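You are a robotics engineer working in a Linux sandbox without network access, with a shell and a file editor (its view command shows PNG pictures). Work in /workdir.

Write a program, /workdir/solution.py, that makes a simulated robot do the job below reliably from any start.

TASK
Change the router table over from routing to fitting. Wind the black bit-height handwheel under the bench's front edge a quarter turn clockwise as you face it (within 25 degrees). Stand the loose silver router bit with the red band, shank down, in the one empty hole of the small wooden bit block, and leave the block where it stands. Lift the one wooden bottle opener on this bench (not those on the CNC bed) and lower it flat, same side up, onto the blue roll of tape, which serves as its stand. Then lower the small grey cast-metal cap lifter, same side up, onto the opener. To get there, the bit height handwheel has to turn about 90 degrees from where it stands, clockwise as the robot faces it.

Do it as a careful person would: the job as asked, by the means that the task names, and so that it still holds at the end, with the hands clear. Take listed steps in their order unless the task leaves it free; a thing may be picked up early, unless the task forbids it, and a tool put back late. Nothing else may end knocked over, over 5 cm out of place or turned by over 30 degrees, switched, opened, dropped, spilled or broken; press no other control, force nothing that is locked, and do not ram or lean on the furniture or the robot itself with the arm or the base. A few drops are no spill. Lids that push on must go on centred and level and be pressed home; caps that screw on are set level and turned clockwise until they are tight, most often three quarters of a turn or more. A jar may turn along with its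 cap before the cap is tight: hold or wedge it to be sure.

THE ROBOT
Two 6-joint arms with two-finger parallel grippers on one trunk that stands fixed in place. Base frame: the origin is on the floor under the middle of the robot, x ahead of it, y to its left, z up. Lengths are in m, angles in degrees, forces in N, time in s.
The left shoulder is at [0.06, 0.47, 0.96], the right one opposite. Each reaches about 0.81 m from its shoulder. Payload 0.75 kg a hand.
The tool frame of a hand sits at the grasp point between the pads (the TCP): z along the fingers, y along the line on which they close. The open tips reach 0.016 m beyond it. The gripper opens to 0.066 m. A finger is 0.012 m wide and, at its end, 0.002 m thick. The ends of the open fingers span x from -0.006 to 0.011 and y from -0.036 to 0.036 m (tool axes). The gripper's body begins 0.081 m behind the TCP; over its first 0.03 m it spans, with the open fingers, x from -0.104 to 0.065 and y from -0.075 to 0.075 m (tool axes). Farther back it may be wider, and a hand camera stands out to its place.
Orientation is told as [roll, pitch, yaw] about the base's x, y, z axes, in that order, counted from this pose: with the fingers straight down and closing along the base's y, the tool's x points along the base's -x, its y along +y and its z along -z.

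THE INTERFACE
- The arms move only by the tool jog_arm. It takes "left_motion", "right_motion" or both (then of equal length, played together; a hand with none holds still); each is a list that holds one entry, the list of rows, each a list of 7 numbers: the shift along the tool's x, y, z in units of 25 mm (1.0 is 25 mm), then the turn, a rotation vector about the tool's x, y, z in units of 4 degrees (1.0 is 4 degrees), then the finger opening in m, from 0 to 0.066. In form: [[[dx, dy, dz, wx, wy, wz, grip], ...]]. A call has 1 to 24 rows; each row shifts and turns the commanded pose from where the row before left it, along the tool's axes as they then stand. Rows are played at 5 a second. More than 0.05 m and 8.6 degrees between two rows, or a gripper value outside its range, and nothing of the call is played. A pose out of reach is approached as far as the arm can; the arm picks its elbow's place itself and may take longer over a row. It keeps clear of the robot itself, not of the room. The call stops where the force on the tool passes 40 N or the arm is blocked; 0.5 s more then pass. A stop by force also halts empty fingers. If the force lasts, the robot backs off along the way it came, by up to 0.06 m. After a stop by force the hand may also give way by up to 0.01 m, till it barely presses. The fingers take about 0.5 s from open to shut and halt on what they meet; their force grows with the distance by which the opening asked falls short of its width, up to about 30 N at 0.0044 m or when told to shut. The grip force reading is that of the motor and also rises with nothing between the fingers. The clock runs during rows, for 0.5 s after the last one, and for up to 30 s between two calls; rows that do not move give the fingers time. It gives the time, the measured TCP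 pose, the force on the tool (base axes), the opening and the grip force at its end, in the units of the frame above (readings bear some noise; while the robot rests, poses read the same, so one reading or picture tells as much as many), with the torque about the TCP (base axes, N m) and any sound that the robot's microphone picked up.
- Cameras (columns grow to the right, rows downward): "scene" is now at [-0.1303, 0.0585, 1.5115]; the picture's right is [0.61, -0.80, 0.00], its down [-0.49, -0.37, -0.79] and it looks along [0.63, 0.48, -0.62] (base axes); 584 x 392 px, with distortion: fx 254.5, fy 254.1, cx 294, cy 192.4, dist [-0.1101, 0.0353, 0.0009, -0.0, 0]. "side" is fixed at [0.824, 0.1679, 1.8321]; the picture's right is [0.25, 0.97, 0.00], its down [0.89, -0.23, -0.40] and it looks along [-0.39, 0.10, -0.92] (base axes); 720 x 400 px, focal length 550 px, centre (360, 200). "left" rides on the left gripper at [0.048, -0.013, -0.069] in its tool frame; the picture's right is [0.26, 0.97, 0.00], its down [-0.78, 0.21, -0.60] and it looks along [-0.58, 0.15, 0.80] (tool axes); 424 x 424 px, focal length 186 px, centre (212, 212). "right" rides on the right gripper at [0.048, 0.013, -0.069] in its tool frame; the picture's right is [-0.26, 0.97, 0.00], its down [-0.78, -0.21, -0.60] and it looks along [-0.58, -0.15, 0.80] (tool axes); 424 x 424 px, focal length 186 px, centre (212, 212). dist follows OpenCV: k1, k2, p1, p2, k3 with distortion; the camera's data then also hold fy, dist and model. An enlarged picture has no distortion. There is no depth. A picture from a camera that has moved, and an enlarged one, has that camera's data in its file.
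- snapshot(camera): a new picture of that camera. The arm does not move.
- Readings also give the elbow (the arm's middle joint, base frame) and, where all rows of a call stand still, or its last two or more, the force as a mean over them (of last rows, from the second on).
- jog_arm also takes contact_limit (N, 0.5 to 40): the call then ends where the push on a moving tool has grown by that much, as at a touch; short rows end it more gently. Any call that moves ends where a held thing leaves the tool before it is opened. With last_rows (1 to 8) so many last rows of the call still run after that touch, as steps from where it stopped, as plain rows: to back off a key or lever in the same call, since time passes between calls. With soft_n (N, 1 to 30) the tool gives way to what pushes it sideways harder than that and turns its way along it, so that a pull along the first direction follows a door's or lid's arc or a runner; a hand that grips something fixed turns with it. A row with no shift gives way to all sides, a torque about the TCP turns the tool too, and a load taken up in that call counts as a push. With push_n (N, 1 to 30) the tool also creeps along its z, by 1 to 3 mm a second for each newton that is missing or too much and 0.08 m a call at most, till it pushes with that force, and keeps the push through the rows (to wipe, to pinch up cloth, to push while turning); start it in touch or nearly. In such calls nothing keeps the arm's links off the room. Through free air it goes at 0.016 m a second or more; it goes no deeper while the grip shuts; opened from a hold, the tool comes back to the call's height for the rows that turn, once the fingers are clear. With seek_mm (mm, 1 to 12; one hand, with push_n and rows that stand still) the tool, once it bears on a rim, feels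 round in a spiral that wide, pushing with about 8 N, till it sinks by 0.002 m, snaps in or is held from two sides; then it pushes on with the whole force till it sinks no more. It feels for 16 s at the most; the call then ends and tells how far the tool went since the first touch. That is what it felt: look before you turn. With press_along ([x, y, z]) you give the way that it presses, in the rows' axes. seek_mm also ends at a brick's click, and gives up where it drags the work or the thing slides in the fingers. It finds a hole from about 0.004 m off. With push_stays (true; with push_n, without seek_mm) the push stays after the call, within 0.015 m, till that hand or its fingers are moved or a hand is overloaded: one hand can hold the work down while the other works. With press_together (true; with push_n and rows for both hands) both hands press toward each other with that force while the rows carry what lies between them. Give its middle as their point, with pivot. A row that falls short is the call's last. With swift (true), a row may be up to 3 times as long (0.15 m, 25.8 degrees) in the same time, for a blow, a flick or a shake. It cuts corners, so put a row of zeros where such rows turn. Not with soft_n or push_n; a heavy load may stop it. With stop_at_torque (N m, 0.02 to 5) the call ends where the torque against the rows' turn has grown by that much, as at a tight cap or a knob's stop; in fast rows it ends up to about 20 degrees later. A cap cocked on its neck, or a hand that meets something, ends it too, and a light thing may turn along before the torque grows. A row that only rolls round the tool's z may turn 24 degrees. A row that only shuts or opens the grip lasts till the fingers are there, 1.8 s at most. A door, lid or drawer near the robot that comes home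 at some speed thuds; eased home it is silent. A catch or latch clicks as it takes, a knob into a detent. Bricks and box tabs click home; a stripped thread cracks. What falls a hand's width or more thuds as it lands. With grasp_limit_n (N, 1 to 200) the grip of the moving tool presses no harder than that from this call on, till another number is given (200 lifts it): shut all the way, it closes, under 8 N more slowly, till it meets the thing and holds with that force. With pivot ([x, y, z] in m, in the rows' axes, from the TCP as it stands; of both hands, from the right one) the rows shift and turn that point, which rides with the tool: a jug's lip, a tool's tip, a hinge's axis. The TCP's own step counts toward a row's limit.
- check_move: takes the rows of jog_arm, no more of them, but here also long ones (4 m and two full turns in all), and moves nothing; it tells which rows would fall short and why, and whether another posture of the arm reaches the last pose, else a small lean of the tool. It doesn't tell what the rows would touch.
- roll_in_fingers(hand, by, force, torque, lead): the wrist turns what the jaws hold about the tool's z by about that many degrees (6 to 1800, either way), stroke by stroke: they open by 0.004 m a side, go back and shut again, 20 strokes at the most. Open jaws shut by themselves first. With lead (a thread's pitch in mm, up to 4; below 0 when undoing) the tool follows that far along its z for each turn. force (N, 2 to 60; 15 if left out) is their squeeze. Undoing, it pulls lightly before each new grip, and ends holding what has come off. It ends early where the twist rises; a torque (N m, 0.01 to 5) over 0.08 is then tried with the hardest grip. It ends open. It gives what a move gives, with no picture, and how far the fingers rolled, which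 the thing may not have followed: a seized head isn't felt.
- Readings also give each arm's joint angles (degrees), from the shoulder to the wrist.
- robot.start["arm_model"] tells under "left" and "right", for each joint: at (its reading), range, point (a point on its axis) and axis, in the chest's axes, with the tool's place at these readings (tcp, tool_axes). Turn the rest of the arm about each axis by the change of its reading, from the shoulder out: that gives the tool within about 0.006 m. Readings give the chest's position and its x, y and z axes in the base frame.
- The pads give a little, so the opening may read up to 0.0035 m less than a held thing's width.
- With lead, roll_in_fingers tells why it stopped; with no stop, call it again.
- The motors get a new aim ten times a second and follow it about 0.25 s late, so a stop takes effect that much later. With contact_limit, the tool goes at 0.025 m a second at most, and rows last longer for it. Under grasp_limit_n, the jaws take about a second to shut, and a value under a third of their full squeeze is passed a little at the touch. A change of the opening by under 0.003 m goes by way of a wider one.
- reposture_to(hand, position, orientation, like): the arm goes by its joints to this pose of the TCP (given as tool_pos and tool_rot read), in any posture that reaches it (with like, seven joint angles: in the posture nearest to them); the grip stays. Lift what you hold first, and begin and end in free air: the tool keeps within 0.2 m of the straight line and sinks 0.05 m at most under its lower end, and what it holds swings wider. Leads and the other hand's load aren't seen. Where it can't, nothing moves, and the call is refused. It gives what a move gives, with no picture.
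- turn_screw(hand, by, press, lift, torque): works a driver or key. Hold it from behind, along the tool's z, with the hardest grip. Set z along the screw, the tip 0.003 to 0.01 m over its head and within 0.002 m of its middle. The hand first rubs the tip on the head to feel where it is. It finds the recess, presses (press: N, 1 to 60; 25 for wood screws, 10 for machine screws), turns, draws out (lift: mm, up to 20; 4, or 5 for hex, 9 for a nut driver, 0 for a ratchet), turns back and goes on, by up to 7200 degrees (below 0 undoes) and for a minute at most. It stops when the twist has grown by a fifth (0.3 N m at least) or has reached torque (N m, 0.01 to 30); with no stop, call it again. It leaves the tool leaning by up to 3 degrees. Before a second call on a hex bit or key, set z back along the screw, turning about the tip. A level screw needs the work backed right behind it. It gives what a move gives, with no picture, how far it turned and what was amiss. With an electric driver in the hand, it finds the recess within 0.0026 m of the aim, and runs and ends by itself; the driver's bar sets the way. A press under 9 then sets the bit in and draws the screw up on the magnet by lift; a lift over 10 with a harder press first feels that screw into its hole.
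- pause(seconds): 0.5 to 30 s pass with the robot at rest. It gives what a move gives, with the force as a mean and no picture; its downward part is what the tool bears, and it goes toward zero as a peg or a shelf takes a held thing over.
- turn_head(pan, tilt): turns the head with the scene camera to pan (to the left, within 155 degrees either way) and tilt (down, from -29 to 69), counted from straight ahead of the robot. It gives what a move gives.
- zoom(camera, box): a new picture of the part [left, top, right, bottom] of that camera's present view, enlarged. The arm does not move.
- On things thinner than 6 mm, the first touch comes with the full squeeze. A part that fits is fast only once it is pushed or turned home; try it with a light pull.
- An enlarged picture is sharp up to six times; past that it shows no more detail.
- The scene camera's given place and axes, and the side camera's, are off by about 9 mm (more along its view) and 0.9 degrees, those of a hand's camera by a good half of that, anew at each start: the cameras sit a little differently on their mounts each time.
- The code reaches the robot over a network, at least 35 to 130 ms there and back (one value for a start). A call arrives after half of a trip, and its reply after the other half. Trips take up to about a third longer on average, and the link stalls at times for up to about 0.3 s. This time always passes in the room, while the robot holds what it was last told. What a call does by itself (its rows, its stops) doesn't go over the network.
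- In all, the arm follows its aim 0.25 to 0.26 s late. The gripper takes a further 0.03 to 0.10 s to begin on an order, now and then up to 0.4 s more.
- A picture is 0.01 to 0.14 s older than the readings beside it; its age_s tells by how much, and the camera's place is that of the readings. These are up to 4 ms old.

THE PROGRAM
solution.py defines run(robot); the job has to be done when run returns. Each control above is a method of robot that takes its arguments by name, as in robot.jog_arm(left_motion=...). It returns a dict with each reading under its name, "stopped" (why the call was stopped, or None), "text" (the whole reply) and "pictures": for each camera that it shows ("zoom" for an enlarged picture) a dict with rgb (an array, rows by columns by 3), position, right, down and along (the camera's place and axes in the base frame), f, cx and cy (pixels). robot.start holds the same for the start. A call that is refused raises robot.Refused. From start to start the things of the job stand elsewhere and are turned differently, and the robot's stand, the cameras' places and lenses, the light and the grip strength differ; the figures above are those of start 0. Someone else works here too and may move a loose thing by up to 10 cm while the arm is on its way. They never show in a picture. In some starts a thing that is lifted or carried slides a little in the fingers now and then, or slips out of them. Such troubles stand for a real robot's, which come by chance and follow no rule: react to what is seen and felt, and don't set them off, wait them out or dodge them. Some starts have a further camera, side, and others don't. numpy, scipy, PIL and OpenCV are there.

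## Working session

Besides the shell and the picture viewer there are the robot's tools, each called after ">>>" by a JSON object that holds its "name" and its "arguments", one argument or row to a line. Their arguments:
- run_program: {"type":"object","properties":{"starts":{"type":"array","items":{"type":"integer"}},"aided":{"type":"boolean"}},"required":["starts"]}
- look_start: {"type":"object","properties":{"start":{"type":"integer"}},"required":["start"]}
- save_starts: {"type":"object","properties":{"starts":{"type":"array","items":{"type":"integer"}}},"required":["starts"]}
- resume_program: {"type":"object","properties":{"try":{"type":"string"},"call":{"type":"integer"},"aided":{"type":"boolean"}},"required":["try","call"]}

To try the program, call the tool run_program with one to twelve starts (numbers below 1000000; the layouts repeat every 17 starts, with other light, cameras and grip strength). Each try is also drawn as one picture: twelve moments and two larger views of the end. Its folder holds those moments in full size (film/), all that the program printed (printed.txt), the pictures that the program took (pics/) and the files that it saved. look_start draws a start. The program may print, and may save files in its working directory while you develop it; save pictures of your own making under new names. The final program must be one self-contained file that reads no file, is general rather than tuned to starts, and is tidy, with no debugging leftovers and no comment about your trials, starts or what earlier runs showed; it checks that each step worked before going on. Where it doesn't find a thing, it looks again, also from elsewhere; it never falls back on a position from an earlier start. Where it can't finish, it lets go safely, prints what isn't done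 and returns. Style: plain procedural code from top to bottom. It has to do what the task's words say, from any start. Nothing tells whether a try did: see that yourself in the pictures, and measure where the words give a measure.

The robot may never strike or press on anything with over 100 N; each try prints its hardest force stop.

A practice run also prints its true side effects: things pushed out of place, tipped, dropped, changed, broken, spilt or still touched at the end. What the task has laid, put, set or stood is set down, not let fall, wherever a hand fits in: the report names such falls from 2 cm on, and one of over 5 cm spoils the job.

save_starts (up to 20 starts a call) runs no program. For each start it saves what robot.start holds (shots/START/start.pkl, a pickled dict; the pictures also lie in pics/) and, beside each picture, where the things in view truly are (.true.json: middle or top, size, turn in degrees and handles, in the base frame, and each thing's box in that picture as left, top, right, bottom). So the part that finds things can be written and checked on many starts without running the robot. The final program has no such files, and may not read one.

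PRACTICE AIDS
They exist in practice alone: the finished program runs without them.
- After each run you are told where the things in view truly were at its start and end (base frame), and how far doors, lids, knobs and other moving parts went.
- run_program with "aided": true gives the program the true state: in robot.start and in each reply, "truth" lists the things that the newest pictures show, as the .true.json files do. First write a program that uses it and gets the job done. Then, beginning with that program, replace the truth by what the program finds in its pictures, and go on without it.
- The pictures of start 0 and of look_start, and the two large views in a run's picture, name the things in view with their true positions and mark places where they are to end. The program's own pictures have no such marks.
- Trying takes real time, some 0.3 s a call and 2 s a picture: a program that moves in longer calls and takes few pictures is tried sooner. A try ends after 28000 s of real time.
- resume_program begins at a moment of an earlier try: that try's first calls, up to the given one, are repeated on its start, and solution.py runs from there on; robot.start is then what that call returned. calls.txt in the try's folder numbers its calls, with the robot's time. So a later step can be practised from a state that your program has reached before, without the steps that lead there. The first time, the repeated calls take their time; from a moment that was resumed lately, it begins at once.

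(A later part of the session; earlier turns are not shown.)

```bash
cd /workdir && cat src/e_things.py src/f_find.py
```

```text
# ---------------------------------------------------------------- the things

def rectangle(x_low, x_high, y_low, y_high):
    return np.array([(x_low, y_low), (x_high, y_low), (x_high, y_high), (x_low, y_high)])


def circle(x, y, radius, count=24):
    angles = np.linspace(0, 2 * np.pi, count, endpoint=False)
    return np.c_[x + radius * np.cos(angles), y + radius * np.sin(angles)]


def level(outline, height):
    return np.c_[outline, np.full(len(outline), height)]


# A thing's frame has its origin on the ground under its middle. Outlines run counterclockwise.
BIT_LENGTH, SHANK_RADIUS, HEAD_RADIUS = 0.064, 0.00318, 0.0048
BIT_AXIS = rigid((-0.032, 0, 0.0032)) @ turn(Y, 88)  # from the shank's tip toward the head
BLOCK_HEIGHT, HOLE_DEPTH, HOLE_RADIUS = 0.03, 0.022, 0.004
HOLE = np.array([0.036, 0, BLOCK_HEIGHT])
TAPE_HEIGHT, OPENER_HEIGHT = 0.025, 0.019
OPENER_SIDE = np.array([(-140, 5), (-138, 20), (-132, 31), (-123, 34), (-112, 29), (-100, 23), (-85, 23), (-48, 28),
                        (-35, 37), (0, 53), (40, 67), (78, 73), (110, 68), (128, 57), (137, 35), (140, 10)]) / 1000
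OPENER_OUTLINE = np.vstack([OPENER_SIDE * [1, -1], OPENER_SIDE[::-1]])
LIFTER_PLATE = np.array([(0, 335), (-300, 158), (-342, -148), (-245, -330), (245, -330), (342, -148), (300, 158)]) / 1e4
LIFTER_HOOD = rectangle(-0.0202, 0.0202, 0.0008, 0.0185)
# Each thing as upright prisms: outline, foot and top.
SOLIDS = {"tape": [(circle(0, 0, 0.056, 48), 0, TAPE_HEIGHT)],
          "opener": [(OPENER_OUTLINE, 0, OPENER_HEIGHT)],
          "block": [(rectangle(-0.055, 0.055, -0.022, 0.022), 0, BLOCK_HEIGHT),
                    (rectangle(-0.04, 0.016, -0.006, 0.006), BLOCK_HEIGHT, 0.074)],
          "lifter": [(LIFTER_PLATE, 0, 0.0035), (LIFTER_HOOD, 0.0035, 0.022)],
          "bit": [(rectangle(-0.032, 0.032, -0.005, 0.005), 0, 0.01)]}
# The bench and what stands on it for good, as outline and top: the fence, the sander, the tins and blocks.
FIXTURES = [(rectangle(FRONT_EDGE, 0.5, -1, 1), -0.007), (rectangle(0.07, 0.5, -1, 1), 0.12),
            (rectangle(-0.09, 0.5, -1, -0.43), 0.15), (rectangle(-0.16, 0.5, 0.74, 1), 0.06)]
PLATFORM = level(rectangle(-0.4, 0.18, -0.6, 0.6), BENCH_HEIGHT + 0.003)


def prism_points(outline, foot, top, spacing=0.012):
    ring = edges_along(level([*outline, outline[0]], 0), EITHER, spacing)[:, :2]
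    return np.vstack([level(np.vstack([outline, ring]), height)
                      for height in np.linspace(foot, top, 2 + int((top - foot) / 0.03))])


def body_of(name):
    return np.vstack([prism_points(*solid) for solid in SOLIDS[name]])


# ---------------------------------------------------------------- finding the things

BAND_LOW, BAND_HIGH = 0.0335, 0.0385
BAND = carried(BIT_AXIS, Z * (BAND_LOW + BAND_HIGH) / 2)
# Lightness, red over green and green over blue, as logarithms against the white top: mean and scatter.
COLOURS = {"tape": ((-1.4, -0.6, -1.05), (1.2, 0.35, 0.4)), "opener": ((-0.1, 0.2, 0.25), (0.55, 0.12, 0.13)),
           "block": ((-0.25, 0.24, 0.32), (0.6, 0.12, 0.13)), "lifter": ((-2.3, 0.09, 0.08), (1.1, 0.2, 0.2))}
# Where that colour shows, and the height at which the thing's outline is first picked out.
PATCHES = {"tape": (np.vstack([circle(0, 0, 0.054), circle(0, 0, 0.044)[::-1]]), TAPE_HEIGHT),
           "opener": (OPENER_OUTLINE * [0.93, 0.8], 0.01), "lifter": (LIFTER_PLATE * 0.85, 0.002),
           "block": (rectangle(-0.05, 0.05, -0.018, 0.018), BLOCK_HEIGHT)}
FREE = np.diag([1, 1, 1, 0, 0, 0]), np.diag([0, 0, 0, 1, 1, 1])
FLAT = FREE[0][:, [0, 1, 5]], FREE[1][:, [0, 1, 5]]


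def colour_features(light, white):
    logs = np.log(light / white + 0.01)
    return np.stack([logs.mean(-1), logs[..., 0] - logs[..., 1], logs[..., 1] - logs[..., 2]], -1).astype(np.float32)


def likeness(name, light, white):
    """How much each pixel looks like the thing, from 0 to 1. Pale wood may be burnt out by the sun."""
    mean, scatter = COLOURS[name]
    alike = np.exp(-0.5 * (((colour_features(light, white) - mean) / scatter) ** 2).sum(-1))
    return np.maximum(alike, 0.4 * (light[..., 0] > 0.95) * (name in ("opener", "block"))).astype(np.float32)


def redness(light, white):
    return np.clip(colour_features(light, white) @ np.float32([0, 2.5, -2.5]) - 0.5, 0, 1)


def ring_edges(outline, height, kind, spacing):
    return edges_along(level([*outline, outline[0]], height), kind, spacing)


def prism_edges(outline, foot, top, eye, spacing, rounding=0):
    """The edges of an upright prism as they show from the eye."""
    ring = ring_edges(outline, top, EITHER, spacing)
    outward, sight = np.cross(ring[:, 3:6] - ring[:, :3], Z) / 1e-4, eye - ring[:, :3]
    slant = np.arctan2((sight * outward).sum(1), sight[:, 2])[:, None]
    drop = rounding * (1 - abs(np.sin(slant)))
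    shift = np.where(slant > 0, foot - top + drop, -drop) * Z - rounding * (1 - np.cos(slant)) * outward
    outer = ring + np.c_[shift, shift, np.zeros(len(ring))]
    return outer if rounding else np.vstack([outer, ring[slant[:, 0] > 0]])


def rod_edges(radius, low, high, eye, spacing):
    """The two sides of a rod along z as they show from the eye."""
    side = radius * np.cross(Z, eye) / norm(eye[:2])
    return np.vstack([edges_along([way * side + low * Z, way * side + high * Z], EITHER, spacing) for way in (1, -1)])


def rim_edges(radius, height, toward, spacing):
    """The third of a circle about z that faces a given way."""
    corners = turn(Z, bearing(toward) + np.linspace(-60, 60, 7)) @ (radius, 0, height, 1)
    return edges_along(corners[:, :3], EITHER, spacing)


def edges_of(name, eye, spacing):
    """The edges of a thing, in its own frame, as they show from the eye."""
    parts = [prism_edges(*SOLIDS[name][0], eye, spacing, {"opener": 0.005, "lifter": 0.0005}.get(name, 0))]
    if name == "tape":
        parts.append(ring_edges(circle(0, 0, 0.041, 48), TAPE_HEIGHT, EITHER, spacing))
    if name == "opener":
        parts.append(ring_edges(circle(-0.118, 0, 0.007), OPENER_HEIGHT, EITHER, spacing))
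    if name == "block":
        parts.append(ring_edges(circle(*HOLE[:2], HOLE_RADIUS), BLOCK_HEIGHT, DARKER, spacing))
    if name == "lifter":
        hood, foot, top = SOLIDS[name][1]
        plate = np.vstack(parts + [ring_edges(circle(x, -0.021, 0.0025, 8), foot, EITHER, spacing) for x in (-0.02, 0.02)])
        rays = plate[:, :3] + np.linspace(0, top - foot, 6)[:, None, None] * (eye - plate[:, :3]) / eye[2]
        hidden = ((rays[..., :2] > hood[0]) & (rays[..., :2] < hood[2])).all(2).any(0)
        parts = [plate[~hidden], ring_edges(hood, top, EITHER, spacing)]
    return np.vstack(parts)


def streakiness(view, axis):
    """How well the picture along this axis is explained by streaks that run the length of a shiny shank."""
    eye = carried(inv(axis), view["pose"][:3, 3])
    strip = (np.linspace(-0.0042, 0.0042, 22)[:, None] * np.cross(Z, eye) / norm(eye[:2])
             + np.linspace(0.005, BAND_LOW - 0.003, 28)[:, None, None] * Z)
    pixels = project(view, carried(axis, strip))
    shown = sample(view["shown"], pixels).min(1) > 0.99
    if shown.sum() < 9:
        return 0
    logs = np.log(sample(view["light"], pixels[shown]).mean(2) + 0.02)
    slopes = gaussian_filter1d(gaussian_filter1d(logs, 1, axis=1, order=1), 0.7, axis=0)
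    return (slopes.mean(0) ** 2).mean() / ((slopes ** 2).mean() + 2e-4)


def refine_bit(view, guess, shift, degrees):
    """The lying bit's pose near the guess, from its red band and the streaks on its shank, and a score up to 1."""
    cell, band = 0.0004, carried(guess, BAND)
    low = band[:2] - 3 * shift - 0.005
    light, covered = from_above(view, low, 2 * band[:2] - low, band[2], cell)
    red = redness(cv2.GaussianBlur(light, (0, 0), 0.7), view["white"]) * covered
    count, _, stats, middles = cv2.connectedComponentsWithStats(np.uint8(red > 0.5))
    largest = 1 + np.argmax(stats[1:, cv2.CC_STAT_AREA]) if count > 1 else 0
    if not 1.5e-5 < stats[largest, cv2.CC_STAT_AREA] * cell ** 2 < 1e-4:
        return 0, guess
    spot = np.r_[low + cell * middles[largest, ::-1], band[2]]
    sight = view["pose"][:3, 3] - spot

    def pose_at(yaw):
        along, across, up = carried(turn(Z, -yaw), sight)
        bulge = np.pi / 4 * SHANK_RADIUS * along / np.hypot(across, up)
        return rigid(spot) @ turn(Z, yaw) @ rigid(bulge * X - BAND)
    yaws = bearing(guess[:2, 0]) + np.arange(-3 * degrees, 3 * degrees, 0.5)
    scores = [streakiness(view, pose_at(yaw) @ BIT_AXIS) for yaw in yaws]
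    log("  refine bit", max(scores), stats[largest, cv2.CC_STAT_AREA] * cell ** 2 * 1e6, (pose_at(yaws[np.argmax(scores)]) - guess)[:2, 3] * 1e3, yaws[np.argmax(scores)], max([0] + [s for s, y in zip(scores, yaws) if abs(wrapped(y - yaws[np.argmax(scores)])) > 20]))  #D
    return max(scores), pose_at(yaws[np.argmax(scores)])


def refine(view, name, guess, shift, degrees, freedom=FLAT):
    """The thing's pose near the guess, and a score up to 1 for how well its edges and colour are seen there."""
    if name == "bit":
        return refine_bit(view, guess, shift, degrees)
    eye = carried(inv(guess), view["pose"][:3, 3])
    pixel = norm(eye) / view["f"]
    edges = edges_of(name, eye, 5 * pixel)
    spread = freedom[0] * shift + freedom[1] * np.radians(degrees)

    def model(change):
        return [(view, view["pose"], edges_moved(nudged(guess, change), edges))]
    start = search(model, np.zeros(6), spread, int(np.clip(3 * shift / pixel, 8, 80)))
    change, quality, _ = fit(model, np.zeros(6), spread, start, (4, 3, 2, 2))
    pose = nudged(guess, change)
    pixels = project(view, carried(pose, ring_edges(*PATCHES[name], EITHER, 2 * pixel)[:, None, :3]))
    shown = sample(view["shown"], pixels)
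    colour = (likeness(name, sample(view["light"], pixels), view["white"]) * shown).sum() / (shown.sum() + 0.1)
    log("  refine", name, round(quality, 2), round(float(colour), 2), change[:3] * 1e3, np.degrees(change[3:]))  #D
    return quality * min(1, colour / 0.3), pose


def hole_darkness(view, block):
    """How much darker the place of the empty hole is than the wood round it, from 0 to 1."""
    inside, around = (np.median(sample(view["light"], project(view, carried(block, ring))[:, None]))
                      for ring in HOLE + np.array([level(circle(0, 0, radius), 0) for radius in (0.002, 0.009)]))
    return np.clip(np.log((around + 0.01) / (inside + 0.01)) / 2, 0, 1)


def mosaic(views, low, high, height, cell):
    light, covered = from_above(views[0], low, high, height, cell)
    for view in views[1:]:
        more, also = from_above(view, low, high, height, cell)
        light[also], covered = more[also], covered | also
    return cv2.GaussianBlur(light, (0, 0), 0.7), covered


def red_spots(views, low, high):
    """Poses of the bit that put its band on the small red spots in the views, best first."""
    cell = 0.001
    light, covered = mosaic(views, low, high, BAND[2], cell)
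    red = redness(light, views[0]["white"]) * covered
    scores, poses = cv2.blur(red, (5, 5)) - 3 * cv2.blur(red, (25, 25)), []
    while scores.max() > 0.15 and len(poses) < 3:
        row, column = np.unravel_index(scores.argmax(), scores.shape)
        poses.append(rigid((*(low + cell * np.array([row, column]) - BAND[:2]), 0)))
        log("  candidate bit", scores.max(), poses[-1][:2, 3])  #D
        cv2.circle(scores, (int(column), int(row)), 20, 0, -1)
    return poses


def candidates(views, name, low, high, ground=0):
    """Poses at which the thing's outline and colour are most alike to the views, best first."""
    if name == "bit":
        return red_spots(views, low, high)
    cell, outline, (patch, height) = 0.0025, SOLIDS[name][0][0], PATCHES[name]
    light, covered = mosaic(views, low, high, ground + height, cell)
    features = colour_features(light + 0.03, views[0]["white"]) * np.float32([1, 2.5, 2.5])
    slopes = cv2.Sobel(features, -1, 0, 1) + 1j * cv2.Sobel(features, -1, 1, 0)
    ridges = (slopes ** 2).sum(2) / ((abs(slopes) ** 2).sum(2) + 0.8) * cv2.erode(np.float32(covered), np.ones((7, 7)))
    ridges = cv2.GaussianBlur(np.dstack([ridges.real, ridges.imag]).astype(np.float32), (0, 0), 0.7)
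    alike = likeness(name, light, views[0]["white"]) * covered
    radius = int(norm(outline, axis=1).max() / cell) + 2
    ridges, alike = (cv2.copyMakeBorder(image, *[radius] * 4, cv2.BORDER_CONSTANT) for image in (ridges, alike))
    found = []
    for yaw in np.linspace(0, 360, {"tape": 1, "lifter": 30}.get(name, 72), endpoint=False):
        edges = edges_moved(turn(Z, yaw), ring_edges(outline, 0, EITHER, cell))
        normals = -((edges[:, 3:5] - edges[:, :2]) @ [1e4, 1e4j]) ** 2 / len(edges)
        pattern = np.zeros((2 * radius + 1, 2 * radius + 1, 2), np.float32)
        np.add.at(pattern, tuple(np.rint(edges[:, :2] / cell + radius).astype(int).T), np.c_[normals.real, normals.imag])
        corners = np.rint(carried(turn(Z, yaw), level(patch, 0))[:, 1::-1] / cell + radius).astype(np.int32)
        area = cv2.fillPoly(np.zeros(pattern.shape[:2], np.float32), [corners], 1)
        scores = (cv2.matchTemplate(ridges, pattern, cv2.TM_CCORR)
                  * np.minimum(cv2.matchTemplate(alike, area / area.sum(), cv2.TM_CCORR) / 0.5, 1))
        place = low + cell * np.array(np.unravel_index(scores.argmax(), scores.shape))
        found.append((scores.max(), rigid((*place, ground)) @ turn(Z, yaw)))
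    found.sort(key=lambda each: -each[0])
    poses = []
    for score, pose in found:
        if score > max(0.1, 0.7 * found[0][0]) and all(distance(pose, other) > 0.1 for other in poses):
            poses.append(pose)
            log("  candidate", name, round(float(score), 3), pose[:2, 3], round(bearing(pose[:2, 0])))  #D
    return poses[:7]


SPAN = {"bit": 0.1, "block": 0.15, "lifter": 0.11, "opener": 0.32, "tape": 0.15}
SURE = {"bit": 0.78, "block": 0.55, "lifter": 0.55, "opener": 0.5, "tape": 0.55}


def confirm(job, view, name, shift=0.003, degrees=3):
    """Looks closely at where the thing should be and notes its exact pose; tells whether it is there."""
    if name not in job["things"]:
        return False
    guess = job["things"][name]
    close = zoom(view, guess[:3, 3], SPAN[name])
    keep("confirm " + name, close, guess=guess)  #D
    score, pose = refine(close, name, guess, shift, degrees)
    if score > SURE[name]:
        job["things"][name] = pose
    return score > SURE[name]


def seek(job, view, views, name):
    """Searches the views for the thing all over the bench; tells whether it was found."""
    results, close, place = [], None, None
    for guess in candidates(views, name, np.array([FRONT_EDGE - 0.06, -0.5]), (0.06, 0.8)):
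        if close is None or norm(guess[:3, 3] - place) > 0.03:
            close, place = zoom(view, guess[:3, 3], SPAN[name]), guess[:3, 3]
            keep("seek " + name, close, guess=guess)  #D
        score, pose = refine(close, name, guess, 0.003, 60 if name == "bit" else 5)
        results.append((score * hole_darkness(close, pose) if name == "block" else score, pose))
    score, pose = max(results, key=lambda result: result[0], default=(0, None))
    if score > SURE[name]:
        job["things"][name] = pose
    return score > SURE[name]


def outlooks(job):
    """Whole views with enlargements to search in: from the head, and then from the hands high over the bench."""
    for places in ([(-0.25, -0.05), (-0.25, 0.4)], [(-0.15, -0.35), (-0.15, 0.15), (-0.15, 0.6), (-0.3, 0.15)]):
        yield job["scene"], [zoom(job["scene"], (x, y, 0), 0.42) for x, y in places]
    for arm in job["arms"]:
        for aside in (-0.1, 0.3):
            place = np.array([-0.3, shoulder_of(arm)[1] + SIDE[arm["hand"]] * aside, 0.25])
            if reach_over(job, arm, hover_pose(arm, place, 120 * SIDE[arm["hand"]])):
                view = look_from_hand(arm)
                yield view, [view]


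def look_around(job, names):
    """Brings the poses of these things up to date, and searches for those that are not where they were."""
    missing = [name for name in names if not confirm(job, job["scene"], name)]
    if missing and any([park(arm) for arm in job["arms"]]):
        missing = [name for name in missing if not confirm(job, job["scene"], name)]
    for name in missing:
        job["things"].pop(name, None)
    for view, views in outlooks(job) if missing else ():
        for each in views: keep("wide", each)  #D
        missing = [name for name in missing if not seek(job, view, views, name)]
        if not missing:
            break
    log("things", {k: (*v[:3, 3].round(4).tolist(), round(bearing(v[:2, 0]))) for k, v in job["things"].items()}, "missing", missing)  #D
    return not missing
```

```bash
cd /workdir && cat src/g_plan.py src/h_steps.py dev/debug.py dev/stub.py dev/e14.py dev/lib.py
```

```text
# ---------------------------------------------------------------- planning

MAP_CORNER, MAP_CELL, MAP_SHAPE = np.array([-0.9, -1.0]), 0.003, (400, 667)
EASY_LOW = np.array([-120, -100, 32, -160, 12, -165])
EASY_HIGH = np.array([120, 68, 150, 160, 122, 165])
AMPLE_MARGIN = np.array([10, 6, 16, 20, 18, 12])
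HAND_BODY = np.vstack([prism_points(rectangle(*outline), foot, top) for outline, foot, top in (
    ((-0.024, 0.024, -0.075, 0.075), -0.095, -0.064), ((0.044, 0.066, -0.027, 0.027), -0.095, -0.068),
    ((-0.104, -0.05, -0.023, 0.023), -0.125, -0.081), ((-0.03, 0.03, -0.03, 0.03), -0.23, -0.11))])


def hand_points(opening):
    finger = np.vstack([finger_corners(opening, depth) for depth in np.arange(0, 0.075, 0.008)])
    return np.vstack([finger, finger * [1, -1, 1], HAND_BODY])


def obstacles(job, without=()):
    """For each obstacle, its top and a map of the distance to its footprint."""
    solids = [level(*fixture) for fixture in FIXTURES] + [carried(job["base"], PLATFORM)]
    for name, pose in job["things"].items():
        if name not in without:
            solids += [carried(pose, level(outline, top)) for outline, _, top in SOLIDS[name]]
    maps = []
    for corners in solids:
        cells = np.rint((corners[:, :2] - MAP_CORNER) / MAP_CELL).astype(np.int32)
        free = cv2.fillPoly(np.ones(MAP_SHAPE, np.uint8), [cells[:, ::-1].copy()], 0)
        maps.append(cv2.distanceTransform(free, cv2.DIST_L2, 5) * MAP_CELL)
    return np.array([corners[:, 2].max() for corners in solids]), np.array(maps)


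def gaps(ground, points):
    """How far each point is beside and above each obstacle."""
    tops, maps = ground
    cells = np.clip(np.rint((points[:, :2] - MAP_CORNER) / MAP_CELL), 0, np.subtract(MAP_SHAPE, 1)).astype(int)
    return maps[:, cells[:, 0], cells[:, 1]], points[:, 2] - tops[:, None]


def room(ground, poses, points, wanted):
    """The share of the wanted clearance that the points have in the tightest of the poses."""
    shares = []
    for pose in poses:
        beside, above = gaps(ground, carried(pose, points))
        shares.append(((np.hypot(beside, np.maximum(above, 0)).min(0) - 0.001) / wanted).min())
    return min(shares)


def hand_room(ground, poses, opening):
    points = hand_points(opening)
    return room(ground, poses, points, 0.004 + 0.13 * norm(points - FINGERTIP, axis=1))


def comfort(arm, poses):
    """How far the joints stay from their ends and from straight, in the poses and above them; 1 is ample."""
    joints, above = joints_for(arm, np.asarray(poses)), joints_for(arm, raised(np.asarray(poses), 0.1))
    margins = np.minimum(joints - EASY_LOW, EASY_HIGH - joints)
    above = joints + wrapped(above - joints)
    margins[..., 3:] = np.minimum(margins, np.minimum(above - EASY_LOW, EASY_HIGH - above))[..., 3:]
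    return np.minimum((margins / AMPLE_MARGIN).min(-1), 1)


def ample(share, least=0.4):
    return (share - least) / (1 - least)


def best_of(ease, costs, room_for, least=0.4):
    """The merit and index of the best choice. Room is dear to work out, so only promising choices are asked."""
    best, costs = (-np.inf, None), np.broadcast_to(costs, ease.shape)
    for flat in np.argsort(costs - np.where(ease > 0, ease, -np.inf), axis=None):
        index = np.unravel_index(flat, ease.shape)
        if ease[index] <= 0 or ease[index] - costs[index] <= best[0]:
            break
        share = min(ease[index], ample(room_for(*index), least))
        if share > 0 and share - costs[index] > best[0]:
            best = (share - costs[index], index)
    return best


def grasp_at(point, yaw, lean, roll, width, floor):
    """The tool's pose with the point between its pads, and its lowest fingertip at the height floor."""
    pose = rigid(point) @ turn(Z, yaw) @ turn(X, roll) @ turn(Y, lean) @ FINGERS_DOWN @ rigid(-FINGERTIP)
    tips = np.vstack([finger_corners(width, 0) * [1, side, 1] for side in (1, -1)])
    return pose @ rigid(Z * (floor - carried(pose, tips)[:, 2].min()) / pose[2, 2])


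def grasps_of(point, width, floor, yaws, leans, rolls, cost=0):
    """Ways to grip a thing at a point: the tool's pose in the thing's frame, the width there, and a cost."""
    return [dict(pose=grasp_at(point, yaw, lean, roll, width, floor), width=width,
                 tag=(yaw, lean, roll),  #D
                 cost=cost + abs(lean - np.median(leans)) / 300 + abs(roll) / 60)
            for yaw, lean, roll in itertools.product(yaws, leans, rolls)]


BIT_HEAD = (0.023, 0, 0.005)
LEANS = range(-45, 46, 5)
GRASPS = {"bit": grasps_of(BIT_HEAD, 0.0095, 0, (0, 180), LEANS, range(-20, 21, 5)),
          "opener": grasps_of((-0.056, 0, 0.008), 0.054, 0.001, (0, 180), LEANS, (-6, -3, 0, 3, 6)),
          "lifter": grasps_of((0, 0.0095, 0.012), 0.041, 0.005, (90, 270), LEANS, range(-12, 13, 4))
          + grasps_of((0, 0.0095, 0.018), 0.019, 0.01, (0, 180), LEANS, range(-12, 13, 4), cost=0.15)}
STANDING_GRASPS = grasps_of(BIT_HEAD, 0.0095, 0, [0], range(24, 39, 2), [0])


def opening_for(grasp):
    return min(OPEN, grasp["width"] + 0.016)


def body_room(ground, name, pose, wanted):
    """The share of the wanted distance from the other things that the thing has in this pose."""
    return gaps(ground, carried(pose, body_of(name)))[0][1:].min() / wanted


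def best_transfer(job, ground, name, grasps, goals, goal_costs):
    """The merit of the best way to take the thing to one of the goals, and its arm, grasp and goal."""
    holds = np.array([grasp["pose"] for grasp in grasps])
    starts, ends = job["things"][name] @ holds, goals @ holds[:, None]
    ease = np.array([np.minimum(comfort(arm, starts)[:, None], comfort(arm, ends)) for arm in job["arms"]])
    costs = np.array([grasp["cost"] for grasp in grasps])[:, None] + goal_costs
    costs = np.array([costs + 0.08 * (not arm["calibrated"]) for arm in job["arms"]])
    rooms = np.array([hand_room(ground, [start], opening_for(grasp)) for start, grasp in zip(starts, grasps)])
    merit, index = best_of(np.minimum(ease, ample(rooms)[:, None]), costs,
                           lambda _, i, k: hand_room(ground, [ends[i, k]], opening_for(grasps[i])))
    log("transfer", name, merit, index and (job["arms"][index[0]]["hand"], grasps[index[1]]["tag"], goals[index[2]][:3, 3], round(bearing(goals[index[2]][:2, 0])), "ease", round(ease[index], 2), "room", round(rooms[index[1]], 2), round(hand_room(ground, [ends[index[1:]]], opening_for(grasps[index[1]])), 2)))  #D
    return merit, index and (job["arms"][index[0]], grasps[index[1]], goals[index[2]])


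def staging_places(job, ground, name, grasps, goals, goal_costs):
    """Poses on free parts of the top from which the thing could be taken to a goal, and what each costs."""
    onward = []
    for arm, grasp in itertools.product(job["arms"], grasps):
        ends = goals @ grasp["pose"]
        merit, _ = best_of(comfort(arm, ends), goal_costs, lambda k: hand_room(ground, [ends[k]], opening_for(grasp)))
        onward.append((merit - grasp["cost"], arm, grasp))
    onward = sorted(onward, key=lambda way: -way[0])[:4]
    here = job["things"][name]
    places = np.vstack([rigid((x, y, 0)) @ turn(Z, range(0, 360, 15))
                        for x in np.arange(-0.325, -0.18, 0.027) for y in np.arange(-0.38, 0.6, 0.03)])
    ease = np.array([comfort(arm, places @ grasp["pose"]) for _, arm, grasp in onward]).T
    costs = np.full(len(places), np.inf)
    for k in np.flatnonzero(ease.max(1) > 0.2):
        space = body_room(ground, name, places[k], 0.04)
        if space > 0.5:
            merit, _ = best_of(np.minimum(ease[k], space), [1 - way[0] for way in onward], lambda i: hand_room(
                ground, [places[k] @ onward[i][2]["pose"]], opening_for(onward[i][2])))
            costs[k] = 1 - merit + 0.3 * distance(here, places[k]) + abs(places[k][0, 3] + 0.24)
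    best = np.argsort(costs)[:min(800, np.isfinite(costs).sum())]
    return places[best], costs[best]


def plan_transfer(job, name, grasps, goals, goal_costs):
    """Arm, grasp and goal for the thing, or for a place where it can be gripped better; and which it is."""
    ground = obstacles(job, [name])
    merit, plan = best_transfer(job, ground, name, grasps, goals, goal_costs)
    if merit < 0.1:
        places, costs = staging_places(job, ground, name, grasps, goals, goal_costs)
        better, detour = best_transfer(job, ground, name, GRASPS[name], places, costs) if len(places) else (merit, None)
        if better > merit + 0.15:
            return detour, False
    return plan, True


# ---------------------------------------------------------------- taking and setting down

def reach_over(job, arm, pose):
    """Clears the other arm away and brings this one, calibrated, high over the pose."""
    for other in job["arms"]:
        if other is not arm:
            park(other)
    if not calibrate(arm):
        return False
    arm["grip"] = OPEN
    arrived = travel(arm, pose)
    if arrived and not arm["in_step"]:
        get_in_step(arm)
    return arrived


def pick(job, arm, name, grasp):
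    """Grips the thing as planned, if it is still there; tells whether it is between the fingers."""
    things = job["things"]
    planned = things[name] @ grasp["pose"]
    if not reach_over(job, arm, planned):
        return False
    move(arm, overhead(arm, planned, planned[2, 3] + 0.045), within=0.02)
    if not confirm(job, look_from_hand(arm), name):
        return False
    pose = things[name] @ grasp["pose"]
    arm["grip"] = opening_for(grasp)
    if not move(arm, raised(pose, SOLIDS[name][-1][2] + 0.004), within=0.0025):
        return False
    move(arm, pose, 0.008, within=0.0015, attempts=3)
    set_grip(arm, 0)
    log("gripped", name, arm["width"], arm["reading"][arm["hand"] + "_grasp_force"])  #D
    if abs(arm["width"] - grasp["width"] + 0.002) > 0.005:
        release(arm)
        return False
    arm.update(holds=name, load=inv(tool_pose(arm)) @ things[name])
    return True


def release(arm):
    """Opens the fingers just clear of what they hold and draws them up from it."""
    arm["holds"] = None
    set_grip(arm, min(OPEN, arm["width"] + 0.016))
    now = tool_pose(arm)
    move(arm, overhead(arm, now, now[2, 3] + 0.035), 0.012, within=0.02)


def carry(job, arm, name, goal):
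    """Takes the held thing to just over the tool's goal, as low as the things on the way allow."""
    ground = obstacles(job, [name])
    points = np.vstack([hand_points(arm["width"]), carried(arm["load"], body_of(name))])
    poses = np.array([true_pose(arm, joints, arm["errors"]) for joints in np.linspace(arm["joints"], joints_for(arm, goal))])
    heights = []
    for pose in poses:
        beside, above = gaps(ground, carried(pose, points))
        heights.append(pose[2, 3] + 0.018 - min(above[beside < 0.025].min(initial=1), above[0].min()))
    way = np.cumsum([0] + [distance(a, b) for a, b in zip(poses, poses[1:])])
    heights = (np.array(heights) - 0.6 * abs(way - way[:, None])).max(1)
    poses = [overhead(arm, raised(pose, -1), height) for pose, height in zip(poses, heights)]
    return follow(arm, line(tool_pose(arm), poses[0], 0.005) + poses, 0.02)


# ---------------------------------------------------------------- the handwheel

WHEEL_HUB = np.array([-0.441, -0.24, -0.085])
CRANK = 0.028


def on_wheel(angle, radius):
    """A point in the handle's plane, at an angle counted clockwise from the top."""
    return WHEEL_HUB + carried(turn(X, angle), radius * Z)


def winding_path(attitude, start, end):
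    """Tool poses that come down beside the handle and lead it round with the fingertips behind it."""
    tip = attitude @ rigid(0.004 * Z - FINGERTIP)
    arc = [rigid(on_wheel(angle - 26, np.interp(angle, (0, 90), (CRANK - 0.003, CRANK + 0.002)))) @ tip
           for angle in np.linspace(start, end, 10)]
    beside = rigid(carried(turn(X, start), 0.012 * Y)) @ arc[0]
    return [beside @ rigid(-0.04 * Z), beside, *arc]


def plan_winding(job, start, end):
    ground = obstacles(job)
    angles = np.array(list(itertools.product(range(-30, 31, 10), range(-40, 6, 5), range(0, 360, 30))))
    paths = np.array([winding_path(turn(X, roll) @ turn(Y, lean) @ turn(Z, yaw) @ FINGERS_DOWN, start, end)
                      for roll, lean, yaw in angles])
    ease = np.array([comfort(arm, paths).min(1) for arm in job["arms"]])
    costs = abs(angles[:, 0] + 10) / 200 + abs(angles[:, 1]) / 300 + (angles[:, 2] % 90 > 0) / 10
    merit, index = best_of(ease, costs, lambda _, i: hand_room(ground, paths[i, 1::5], 0.004), least=0.05)
    log("plan wheel", merit, index and (index[0], angles[index[1]]))  #D
    return index and (job["arms"][index[0]], paths[index[1]])


# ---------------------------------------------------------------- the bit

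def standing_poses(job):
    """The bit's poses, turned every way, where it is let go in the hole."""
    return job["things"]["block"] @ rigid(HOLE - 0.015 * Z) @ turn(Z, range(0, 360, 5)) @ inv(BIT_AXIS)


# ---------------------------------------------------------------- the stack

OPENER_BALANCE = np.array([0.022, 0, 0])


def turned_on(thing, own_point, place):
    """The thing's poses, turned every way, with its own point at the place, and a cost that grows with the turn."""
    turns = np.arange(-180, 180, 10)
    return rigid(place) @ turn(Z, bearing(thing[:2, 0]) + turns) @ rigid(-own_point), abs(turns) / 400


def opener_goals(job):
    things = job["things"]
    goals, costs = turned_on(things["opener"], OPENER_BALANCE, things["tape"][:3, 3] + TAPE_HEIGHT * Z)
    ground = obstacles(job, ["opener", "tape"])
    space = np.array([body_room(ground, "opener", goal, 0.05) for goal in goals])
    return goals, costs + np.interp(space, (0, 0.2, 1), (3, 0.6, 0))


def lifter_goals(job):
    things = job["things"]
    return turned_on(things["lifter"], np.zeros(3), carried(things["opener"], OPENER_BALANCE / 2 + OPENER_HEIGHT * Z))


import pickle  #D
np.set_printoptions(precision=4, suppress=True, linewidth=220)  #D
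DBG = dict(n=0, robot=None, time=0, calls=0)  #D
def log(*a):  #D
    with open("log.txt", "a") as f: print("%4d %6.1f" % (DBG["calls"], DBG["time"]), *[round(float(x), 4) if isinstance(x, (float, np.floating)) else x for x in a], file=f)  #D
def record(*a):  #D
    with open("rec.pkl", "ab") as f: pickle.dump(a, f)  #D
def keep(tag, view, **k):  #D
    record("view", tag, {**view, "robot": None, "light": np.rint(255 * view["light"] ** (1 / 2.2)).astype(np.uint8), "shown": view["shown"] > 0.5}, {**k, "call": DBG["calls"], "truth": dict(TRUTH)})  #D
TRUTH = {}  #D
class Spy:  #D
    def __init__(self, robot):  #D
        self.robot, self.start, self.Refused = robot, robot.start, robot.Refused  #D
        TRUTH.update({t["name"]: t for t in robot.start.get("truth") or []})  #D
    def __getattr__(self, name):  #D
        def call(**k):  #D
            DBG["calls"] += 1  #D
            r = getattr(self.robot, name)(**k); DBG["time"] = r.get("time_s", DBG["time"])  #D
            TRUTH.update({t["name"]: t for t in r.get("truth") or []})  #D
            for key in r:  #D
                if "sound" in key or "hear" in key: log("SOUND", key, r[key])  #D
            extra = [l for l in r.get("text", "").splitlines() if not l.startswith(("left", "right", "time_s", "chest", "head", "stops so"))]  #D
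            if extra and name not in ("snapshot", "zoom"): log("TEXT", name, extra)  #D
            return r  #D
        return call  #D
N={'wheel':'bit height handwheel','bit':'straight bit','block':'bit block','lifter':'cast cap lifter','opener':'rounded bottle opener','tape':'masking tape'}
def ORIGIN(): return np.array(TRUTH[N['wheel']]['pivot'])+[0.389,0.24,0.085]
def tr(k):
    t=TRUTH[N[k]]; return k,np.array(t['centre'])-ORIGIN(),t.get('yaw'),t.get('tilt'),t.get('now')
def true_of(k):
    t=TRUTH[N[k]]; return rigid((np.array(t['centre'])-ORIGIN())*[1,1,0])@turn(Z,t['yaw']-(90 if k=='bit' else 0))
def begin(robot):
    robot=Spy(robot)
    job=dict(robot=robot,arms=[new_arm(robot,h) for h in SIDE],things={})
    for arm in job['arms']: park(arm)
    find_table(job); keep('scene',job['scene'],base=job['base'])
    return robot,job
def peek(job,arm,k,tag,span):
    v=look_from_hand(arm); T=tool_pose(arm)@arm['load'] if arm['holds'] else job['things'][k]
    info=dict(tool=tool_pose(arm),load=arm['load'],things=dict(job['things']),width=arm['width'],hand=arm['hand'])
    keep('hw '+tag,v,**info)
    keep('h '+tag,zoom(v,carried(T,(-0.012,0,0.004)),span),**info)
    keep('s '+tag,zoom(job['scene'],T[:3,3],span),**info)
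    log('PEEK',tag,tr(k),'believed',T[:3,3],arm['width'])
    return v,info
def transfer(job,k,plan):
    arm,grasp,goal=plan
    if not pick(job,arm,k,grasp): print('pick failed',k); return
    move(arm,raised(tool_pose(arm),0.02),0.008,within=0.02)
    peek(job,arm,k,'lifted '+k,0.06 if k=='bit' else SPAN[k])
    end=goal@inv(arm['load'])
    carry(job,arm,k,end)
    peek(job,arm,k,'carried '+k,0.06 if k=='bit' else SPAN[k])
    move(arm,raised(end,0.007),0.008,within=0.002)
    move(arm,raised(end,-0.002),0.004,attempts=1)
    release(arm); job['things'][k]=goal
    peek(job,arm,k,'released '+k,SPAN[k])
def run(robot):
    robot,job=begin(robot)
    print(look_around(job,list(SOLIDS)))
    for n in range(3):
        plan,fin=plan_transfer(job,'bit',STANDING_GRASPS,standing_poses(job),0)
        if fin: break
        transfer(job,'bit',plan); look_around(job,['bit'])
    arm,grasp,goal=plan
    if pick(job,arm,'bit',grasp):
        move(arm,raised(tool_pose(arm),0.02),0.008,within=0.02)
        peek(job,arm,'bit','lifted2 bit',0.06)
        end=goal@inv(arm['load'])
        carry(job,arm,'bit',end)
        for h in (0.03,0.019,0.011,0.0):
            move(arm,raised(end,h),0.004,within=0.001,attempts=3 if h>0.015 else 1)
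            v,info=peek(job,arm,'bit','over %.3f'%h,0.06)
            if h>0.015: keep('h block',zoom(v,carried(job['things']['block'],HOLE),0.08),**info)
        release(arm); park(arm); del job['things']['bit']
        keep('s seated',zoom(job['scene'],carried(job['things']['block'],HOLE),0.1),things=dict(job['things']))
    for k,f in (('opener',opener_goals),('lifter',lifter_goals)):
        look_around(job,[k]+['tape']*(k=='opener'))
        transfer(job,k,best_transfer(job,obstacles(job,[k]),k,GRASPS[k],*f(job))[1])
    for a in job['arms']: park(a)
    keep('s end',zoom(job['scene'],job['things']['tape'][:3,3],0.3),things=dict(job['things']))
import sys,glob,os,json,pickle,time
sys.path.insert(0,'/workdir'); sys.path.insert(0,'/workdir/dev')
from tools import load,origin,truth,start,mont
for _f in sorted(glob.glob('/workdir/src/*.py')): exec(compile(open(_f).read(),_f,'exec'))
np.set_printoptions(precision=4,suppress=True,linewidth=200)
def bgr(v,g=2.2): return np.ascontiguousarray((255*np.clip(v['light'] if isinstance(v,dict) else v,0,1)**(1/g)).astype(np.uint8)[:,:,::-1])
def draw(view,camera,edges,k=2,g=2.2,col=(0,255,0),im=None):
    if im is None: im=cv2.resize(bgr(view,g),None,fx=k,fy=k,interpolation=cv2.INTER_CUBIC)
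    for a in project(view,edges[:,:3],camera):
        if abs(a).max()<2000: cv2.circle(im,tuple(np.rint(((a+.5)*k-.5)*8).astype(int).tolist()),6,col,-1,cv2.LINE_AA,3)
    return im
def recs(run,kind='view'):
    out=[]
    for fn in sorted(glob.glob(f'/workdir/runs/{run}/rec.pkl')):
      with open(fn,'rb') as f:
        while True:
            try: a=pickle.load(f)
            except EOFError: break
            if a[0]!=kind: continue
            if kind=='view': out.append(dict(tag=a[1],raw=a[2],run=fn.split('/')[-2],**a[3]))
            else: out.append(a[1:])
    return out
def V(e):
    v=e['raw']; return {**v,'light':(v['light'].astype(np.float32)/255)**2.2,'shown':v['shown'].astype(np.float32)}
def log(*a): pass
def record(*a): pass
def keep(*a,**k): pass
NAMES={'wheel':'bit height handwheel','bit':'straight bit','block':'bit block','lifter':'cast cap lifter','opener':'rounded bottle opener','tape':'masking tape'}
def true_of(e,k):
    t=e['truth'][NAMES[k]]; O=origin(int(e['run'].split('start')[1])); return rigid((np.array(t['centre'])-O)*[1,1,0])@turn(Z,t.get('yaw',0))
def ortho(v,T,h,hx,hy,cell,grid=0.01,g=2.2):
    xs,ys=np.meshgrid(np.arange(-hx,hx,cell),np.arange(hy,-hy,-cell)); px=project(v,carried(T,np.dstack([xs,ys,0*xs+h]))); im=bgr(sample(v['light'],px),g); o=im.copy()
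    for x in np.arange(-30,31)*grid:
        c=(0,0,255) if abs(x)<1e-9 else (0,200,0)
        cv2.line(o,(int(round((x+hx)/cell)),0),(int(round((x+hx)/cell)),9999),c); cv2.line(o,(0,int(round((hy-x)/cell))),(9999,int(round((hy-x)/cell))),c)
    return cv2.addWeighted(im,.7,o,.3,0)
```

```bash
cd /workdir && ls runs | tail -8 && for s in 3 12 6; do echo "=== $s"; grep -E "PEEK|gripped|transfer|STOP|TEXT|SOUND|things" runs/017_start$s/log.txt | cut -c1-260; done
```

```text
015_start9
016_start11
016_start13
016_start16
016_start3
017_start12
017_start3
017_start6
=== 3
  20   17.9 things {'tape': (-0.1659, 0.3644, 0.0, -1), 'opener': (-0.3252, 0.3296, 0.0, -90), 'block': (-0.2554, -0.02, 0.0, -90), 'lifter': (-0.2534, 0.132, 0.0, -110), 'bit': (-0.3032, 0.0626, 0.0, 4)} missing []
  20   17.9 transfer bit -inf None
  20   17.9 transfer bit 0.5837 ('right', (0, -45, 0), array([-0.244, -0.2  ,  0.   ]), -45, 'ease', np.float64(1.0), 'room', np.float64(0.95), np.float64(0.99))
  35   52.9 gripped bit 0.008 33.6
  39   55.1 PEEK lifted bit ('bit', array([-0.304,  0.064,  0.024]), 92.0, 89, None) believed [-0.3034  0.0642  0.0196] 0.008
  44   61.7 PEEK carried bit ('bit', array([-0.244, -0.197,  0.013]), 43.0, 89, None) believed [-0.2436 -0.1964  0.0089] 0.008
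  51   69.9 PEEK released bit ('bit', array([-0.243, -0.199,  0.004]), 41.0, 88, None) believed [-0.244 -0.2    0.   ] 0.0241
  52   69.9 things {'tape': (-0.1659, 0.3644, 0.0, -1), 'opener': (-0.3252, 0.3296, 0.0, -90), 'block': (-0.2554, -0.02, 0.0, -90), 'lifter': (-0.2534, 0.132, 0.0, -110), 'bit': (-0.2435, -0.1985, 0.0, -44)} missing []
  52   69.9 transfer bit 0.9831 ('right', (0, 32, 0), array([-0.2561, -0.0517,  0.0469]), 100, 'ease', np.float64(1.0), 'room', np.float64(0.99), np.float64(2.01))
  60   85.1 gripped bit 0.008 33.1
  64   87.3 PEEK lifted2 bit ('bit', array([-0.245, -0.199,  0.025]), 44.0, 89, None) believed [-0.244  -0.1989  0.02  ] 0.008
  72  104.6 PEEK over 0.030 ('bit', array([-0.255, -0.057,  0.074]), 121.0, 2, None) believed [-0.2555 -0.0527  0.0742] 0.008
  79  110.7 PEEK over 0.019 ('bit', array([-0.255, -0.056,  0.066]), 121.0, 2, None) believed [-0.2552 -0.0516  0.0667] 0.008
  84  113.2 PEEK over 0.011 ('bit', array([-0.255, -0.057,  0.062]), 121.0, 2, None) believed [-0.2546 -0.0524  0.0622] 0.008
  88  115.8 PEEK over 0.000 ('bit', array([-0.254, -0.055,  0.062]), 121.0, 5, None) believed [-0.2544 -0.0479  0.0617] 0.008
  95  128.4 things {'tape': (-0.1657, 0.3646, 0.0, 0), 'opener': (-0.3253, 0.3297, 0.0, -90), 'block': (-0.2554, -0.02, 0.0, -90), 'lifter': (-0.2534, 0.132, 0.0, -110)} missing []
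  95  128.4 transfer opener 0.6065 ('left', (180, 0, 0), array([-0.1657,  0.3866,  0.025 ]), -90, 'ease', np.float64(1.0), 'room', np.float64(0.81), np.float64(2.61))
 112  160.2 gripped opener 0.0549 33.3
 116  162.4 PEEK lifted opener ('opener', array([-0.326,  0.331,  0.024]), -90.0, 6, None) believed [-0.3265  0.3315  0.0192] 0.0549
 120  166.6 PEEK carried opener ('opener', array([-0.168,  0.385,  0.046]), -91.0, 9, None) believed [-0.1674  0.3835  0.046 ] 0.0549
 128  176.8 PEEK released opener ('opener', array([-0.167,  0.386,  0.034]), -90.0, 0, None) believed [-0.1657  0.3866  0.025 ] 0.0661
 129  176.8 things {'tape': (-0.1657, 0.3646, 0.0, 0), 'opener': (-0.1657, 0.3866, 0.025, -90), 'block': (-0.2554, -0.02, 0.0, -90), 'lifter': (-0.2535, 0.1319, 0.0, -110)} missing []
 129  176.8 transfer lifter 0.7583 ('left', (0, -20, 0), array([-0.1657,  0.3756,  0.044 ]), -100, 'ease', np.float64(1.0), 'room', np.float64(2.41), np.float64(1.36))
 132  187.5 TEXT jog_arm ['stopped in row 4 (left hand): the force on the tool passed its limit at 40 N (the readings are from after the stop); the commanded pose is now the measured one']
 132  187.5 STOP [ 37.6379  49.1616  35.1899  18.7191  91.5909 -68.8517] 0.0375 stopped in row 4 (left hand): the force on the tool passed its limit at 40 N (the readings are from after the stop); the commanded pose is now the measured one
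 135  189.0 TEXT jog_arm ['stopped in row 3 (left hand): the force on the tool passed its limit at 40 N (the readings are from after the stop); the commanded pose is now the measured one']
 135  189.0 STOP [ 37.5981  48.1236  35.9982  18.7937  90.6497 -69.2117] 0.0625 stopped in row 3 (left hand): the force on the tool passed its limit at 40 N (the readings are from after the stop); the commanded pose is now the measured one
=== 12
  19   18.4 things {'tape': (-0.184, 0.2646, 0.0, 0), 'opener': (-0.3253, 0.3295, 0.0, -90), 'block': (-0.2553, -0.02, 0.0, -90), 'lifter': (-0.2118, 0.1215, 0.0, -3), 'bit': (-0.303, 0.0624, 0.0, 5)} missing []
  19   18.4 transfer bit -inf None
  19   18.4 transfer bit 0.3563 ('right', (0, -45, -5), array([-0.244, -0.26 ,  0.   ]), -75, 'ease', np.float64(0.98), 'room', np.float64(0.88), np.float64(0.88))
  36   56.3 gripped bit 0.0082 27.8
  40   58.5 PEEK lifted bit ('bit', array([-0.305,  0.064,  0.022]), 99.0, 91, None) believed [-0.3054  0.0636  0.0172] 0.0082
  45   66.3 PEEK carried bit ('bit', array([-0.247, -0.259,  0.012]), 19.0, 91, None) believed [-0.2474 -0.2591  0.0066] 0.0082
  52   74.5 PEEK released bit ('bit', array([-0.245, -0.259,  0.004]), 11.0, 88, None) believed [-0.244 -0.26   0.   ] 0.0242
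  53   74.5 things {'tape': (-0.184, 0.2646, 0.0, 0), 'opener': (-0.3253, 0.3295, 0.0, -90), 'block': (-0.2553, -0.02, 0.0, -90), 'lifter': (-0.2118, 0.1215, 0.0, -3), 'bit': (-0.245, -0.2593, 0.0, -75)} missing []
  53   74.5 transfer bit 0.9831 ('right', (0, 32, 0), array([-0.2534, -0.0521,  0.0469]), 65, 'ease', np.float64(1.0), 'room', np.float64(0.99), np.float64(1.49))
  60   88.7 gripped bit 0.008 27.2
  64   90.9 PEEK lifted2 bit ('bit', array([-0.247, -0.26 ,  0.019]), 13.0, 90, None) believed [-0.2465 -0.2598  0.0147] 0.008
  72  108.9 PEEK over 0.030 ('bit', array([-0.258, -0.058,  0.074]), 86.0, 2, None) believed [-0.2563 -0.0541  0.0728] 0.008
  79  115.1 PEEK over 0.019 ('bit', array([-0.257, -0.058,  0.064]), 86.0, 2, None) believed [-0.2549 -0.0532  0.0637] 0.008
  84  117.7 PEEK over 0.011 ('bit', array([-0.256, -0.057,  0.062]), 86.0, 2, None) believed [-0.2544 -0.0524  0.0618] 0.008
  88  120.6 PEEK over 0.000 ('bit', array([-0.255, -0.056,  0.062]), 86.0, 3, None) believed [-0.2526 -0.0505  0.0612] 0.008
  95  132.7 things {'tape': (-0.184, 0.2646, 0.0, 0), 'opener': (-0.3253, 0.3295, 0.0, -90), 'block': (-0.2553, -0.02, 0.0, -90), 'lifter': (-0.2118, 0.1215, 0.0, -3)} missing []
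  95  132.7 transfer opener 0.3771 ('left', (0, -5, 0), array([-0.2056,  0.2685,  0.025 ]), -10, 'ease', np.float64(1.0), 'room', np.float64(0.81), np.float64(2.46))
 110  161.5 gripped opener 0.0552 28.2
 114  163.7 PEEK lifted opener ('opener', array([-0.324,  0.329,  0.024]), -90.0, 6, None) believed [-0.3247  0.3293  0.0194] 0.0548
 119  170.7 PEEK carried opener ('opener', array([-0.205,  0.266,  0.042]), -10.0, 14, None) believed [-0.2045  0.2657  0.0451] 0.0548
 127  180.8 PEEK released opener ('opener', array([-0.207,  0.267,  0.009]), -10.0, 0, None) believed [-0.2056  0.2685  0.025 ] 0.066
 134  189.6 things {'tape': (-0.184, 0.2646, 0.0, 0), 'opener': (-0.2056, 0.2685, 0.025, -10), 'block': (-0.2553, -0.02, 0.0, -90), 'lifter': (-0.2539, 0.1299, 0.0, -19)} missing []
 134  189.6 transfer lifter 0.75 ('left', (0, -30, 0), array([-0.1948,  0.2665,  0.044 ]), -19, 'ease', np.float64(1.0), 'room', np.float64(1.98), np.float64(1.36))
 144  212.4 gripped lifter 0.0194 28.4
 148  214.7 PEEK lifted lifter ('lifter', array([-0.254,  0.129,  0.028]), -19.0, 0, None) believed [-0.2532  0.128   0.0165] 0.0194
 152  218.9 PEEK carried lifter ('lifter', array([-0.195,  0.266,  0.068]), -19.0, 1, None) believed [-0.1943  0.2647  0.0562] 0.0194
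 159  227.2 PEEK released lifter ('lifter', array([-0.196,  0.269,  0.03 ]), -20.0, 0, None) believed [-0.1948  0.2665  0.044 ] 0.0354
=== 6
  19   17.4 things {'tape': (-0.184, 0.2647, 0.0, -1), 'opener': (-0.3253, 0.3298, 0.0, -90), 'block': (-0.2551, -0.0198, 0.0, -90), 'lifter': (-0.1841, 0.1233, 0.0, 29), 'bit': (-0.3028, 0.0626, 0.0, 5)} missing []
  19   17.4 transfer bit -inf None
  19   17.4 transfer bit 0.5531 ('left', (0, -45, 0), array([-0.325, -0.14 ,  0.   ]), -30, 'ease', np.float64(1.0), 'room', np.float64(0.97), np.float64(0.99))
  36   56.0 gripped bit 0.0082 29.2
  40   58.2 PEEK lifted bit ('bit', array([-0.304,  0.064,  0.022]), 93.0, 89, None) believed [-0.3046  0.0642  0.0174] 0.0082
  44   63.6 PEEK carried bit ('bit', array([-0.326, -0.138,  0.04 ]), 59.0, 89, None) believed [-0.3259 -0.138   0.0351] 0.0082
  51   72.3 PEEK released bit ('bit', array([-0.325, -0.139,  0.004]), 55.0, 88, None) believed [-0.325 -0.14   0.   ] 0.0242
  55   83.2 things {'tape': (-0.184, 0.2647, 0.0, -1), 'opener': (-0.3253, 0.3298, 0.0, -90), 'block': (-0.2551, -0.0198, 0.0, -90), 'lifter': (-0.1841, 0.1233, 0.0, 29), 'bit': (-0.3252, -0.1388, 0.0, -30)} missing []
  55   83.2 transfer bit 0.9031 ('right', (0, 30, 0), array([-0.2566, -0.0517,  0.0469]), 110, 'ease', np.float64(1.0), 'room', np.float64(0.99), np.float64(1.49))
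  73  115.5 gripped bit 0.0082 29.2
  77  117.7 PEEK lifted2 bit ('bit', array([-0.326, -0.139,  0.024]), 56.0, 89, None) believed [-0.3256 -0.1404  0.0199] 0.0082
  85  135.1 PEEK over 0.030 ('bit', array([-0.257, -0.06 ,  0.072]), 132.0, 2, None) believed [-0.2576 -0.0547  0.0739] 0.0082
  90  137.8 PEEK over 0.019 ('bit', array([-0.255, -0.058,  0.064]), 132.0, 1, None) believed [-0.2565 -0.0531  0.0647] 0.0082
  95  140.3 PEEK over 0.011 ('bit', array([-0.255, -0.058,  0.062]), 132.0, 1, None) believed [-0.2559 -0.0525  0.0628] 0.0082
  99  143.4 PEEK over 0.000 ('bit', array([-0.254, -0.056,  0.062]), 132.0, 3, None) believed [-0.2555 -0.0497  0.0628] 0.0082
 106  156.2 things {'tape': (-0.184, 0.2647, 0.0, -1), 'opener': (-0.3252, 0.3298, 0.0, -90), 'block': (-0.2551, -0.0198, 0.0, -90), 'lifter': (-0.1841, 0.1233, 0.0, 29)} missing []
 106  156.2 transfer opener 0.4365 ('left', (0, 0, 0), array([-0.2056,  0.2609,  0.025 ]), 10, 'ease', np.float64(1.0), 'room', np.float64(0.81), np.float64(2.59))
 115  174.2 gripped opener 0.0549 28.9
 119  176.4 PEEK lifted opener ('opener', array([-0.327,  0.33 ,  0.021]), -90.0, 5, None) believed [-0.327   0.3322  0.0163] 0.0547
 124  184.4 PEEK carried opener ('opener', array([-0.205,  0.262,  0.04 ]), 10.0, 13, None) believed [-0.2062  0.2622  0.0426] 0.0547
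 132  194.5 PEEK released opener ('opener', array([-0.208,  0.262,  0.009]), 10.0, 0, None) believed [-0.2056  0.2609  0.025 ] 0.0659
 141  201.9 things {'tape': (-0.184, 0.2647, 0.0, -1), 'opener': (-0.2056, 0.2609, 0.025, 10), 'block': (-0.2551, -0.0198, 0.0, -90), 'lifter': (-0.1118, 0.1065, 0.0, 22)} missing []
 141  201.9 transfer lifter 0.7333 ('left', (0, -35, 0), array([-0.1948,  0.2628,  0.044 ]), 22, 'ease', np.float64(1.0), 'room', np.float64(2.15), np.float64(1.36))
 152  225.5 gripped lifter 0.0194 29.1
 156  227.7 PEEK lifted lifter ('lifter', array([-0.116,  0.11 ,  0.028]), 22.0, 1, None) believed [-0.1153  0.1074  0.0165] 0.0194
 160  232.7 PEEK carried lifter ('lifter', array([-0.198,  0.264,  0.07 ]), 22.0, 0, None) believed [-0.1971  0.2613  0.0587] 0.0194
 167  241.1 PEEK released lifter ('lifter', array([-0.197,  0.266,  0.03 ]), 22.0, 0, None) believed [-0.1948  0.2628  0.044 ] 0.0354
```

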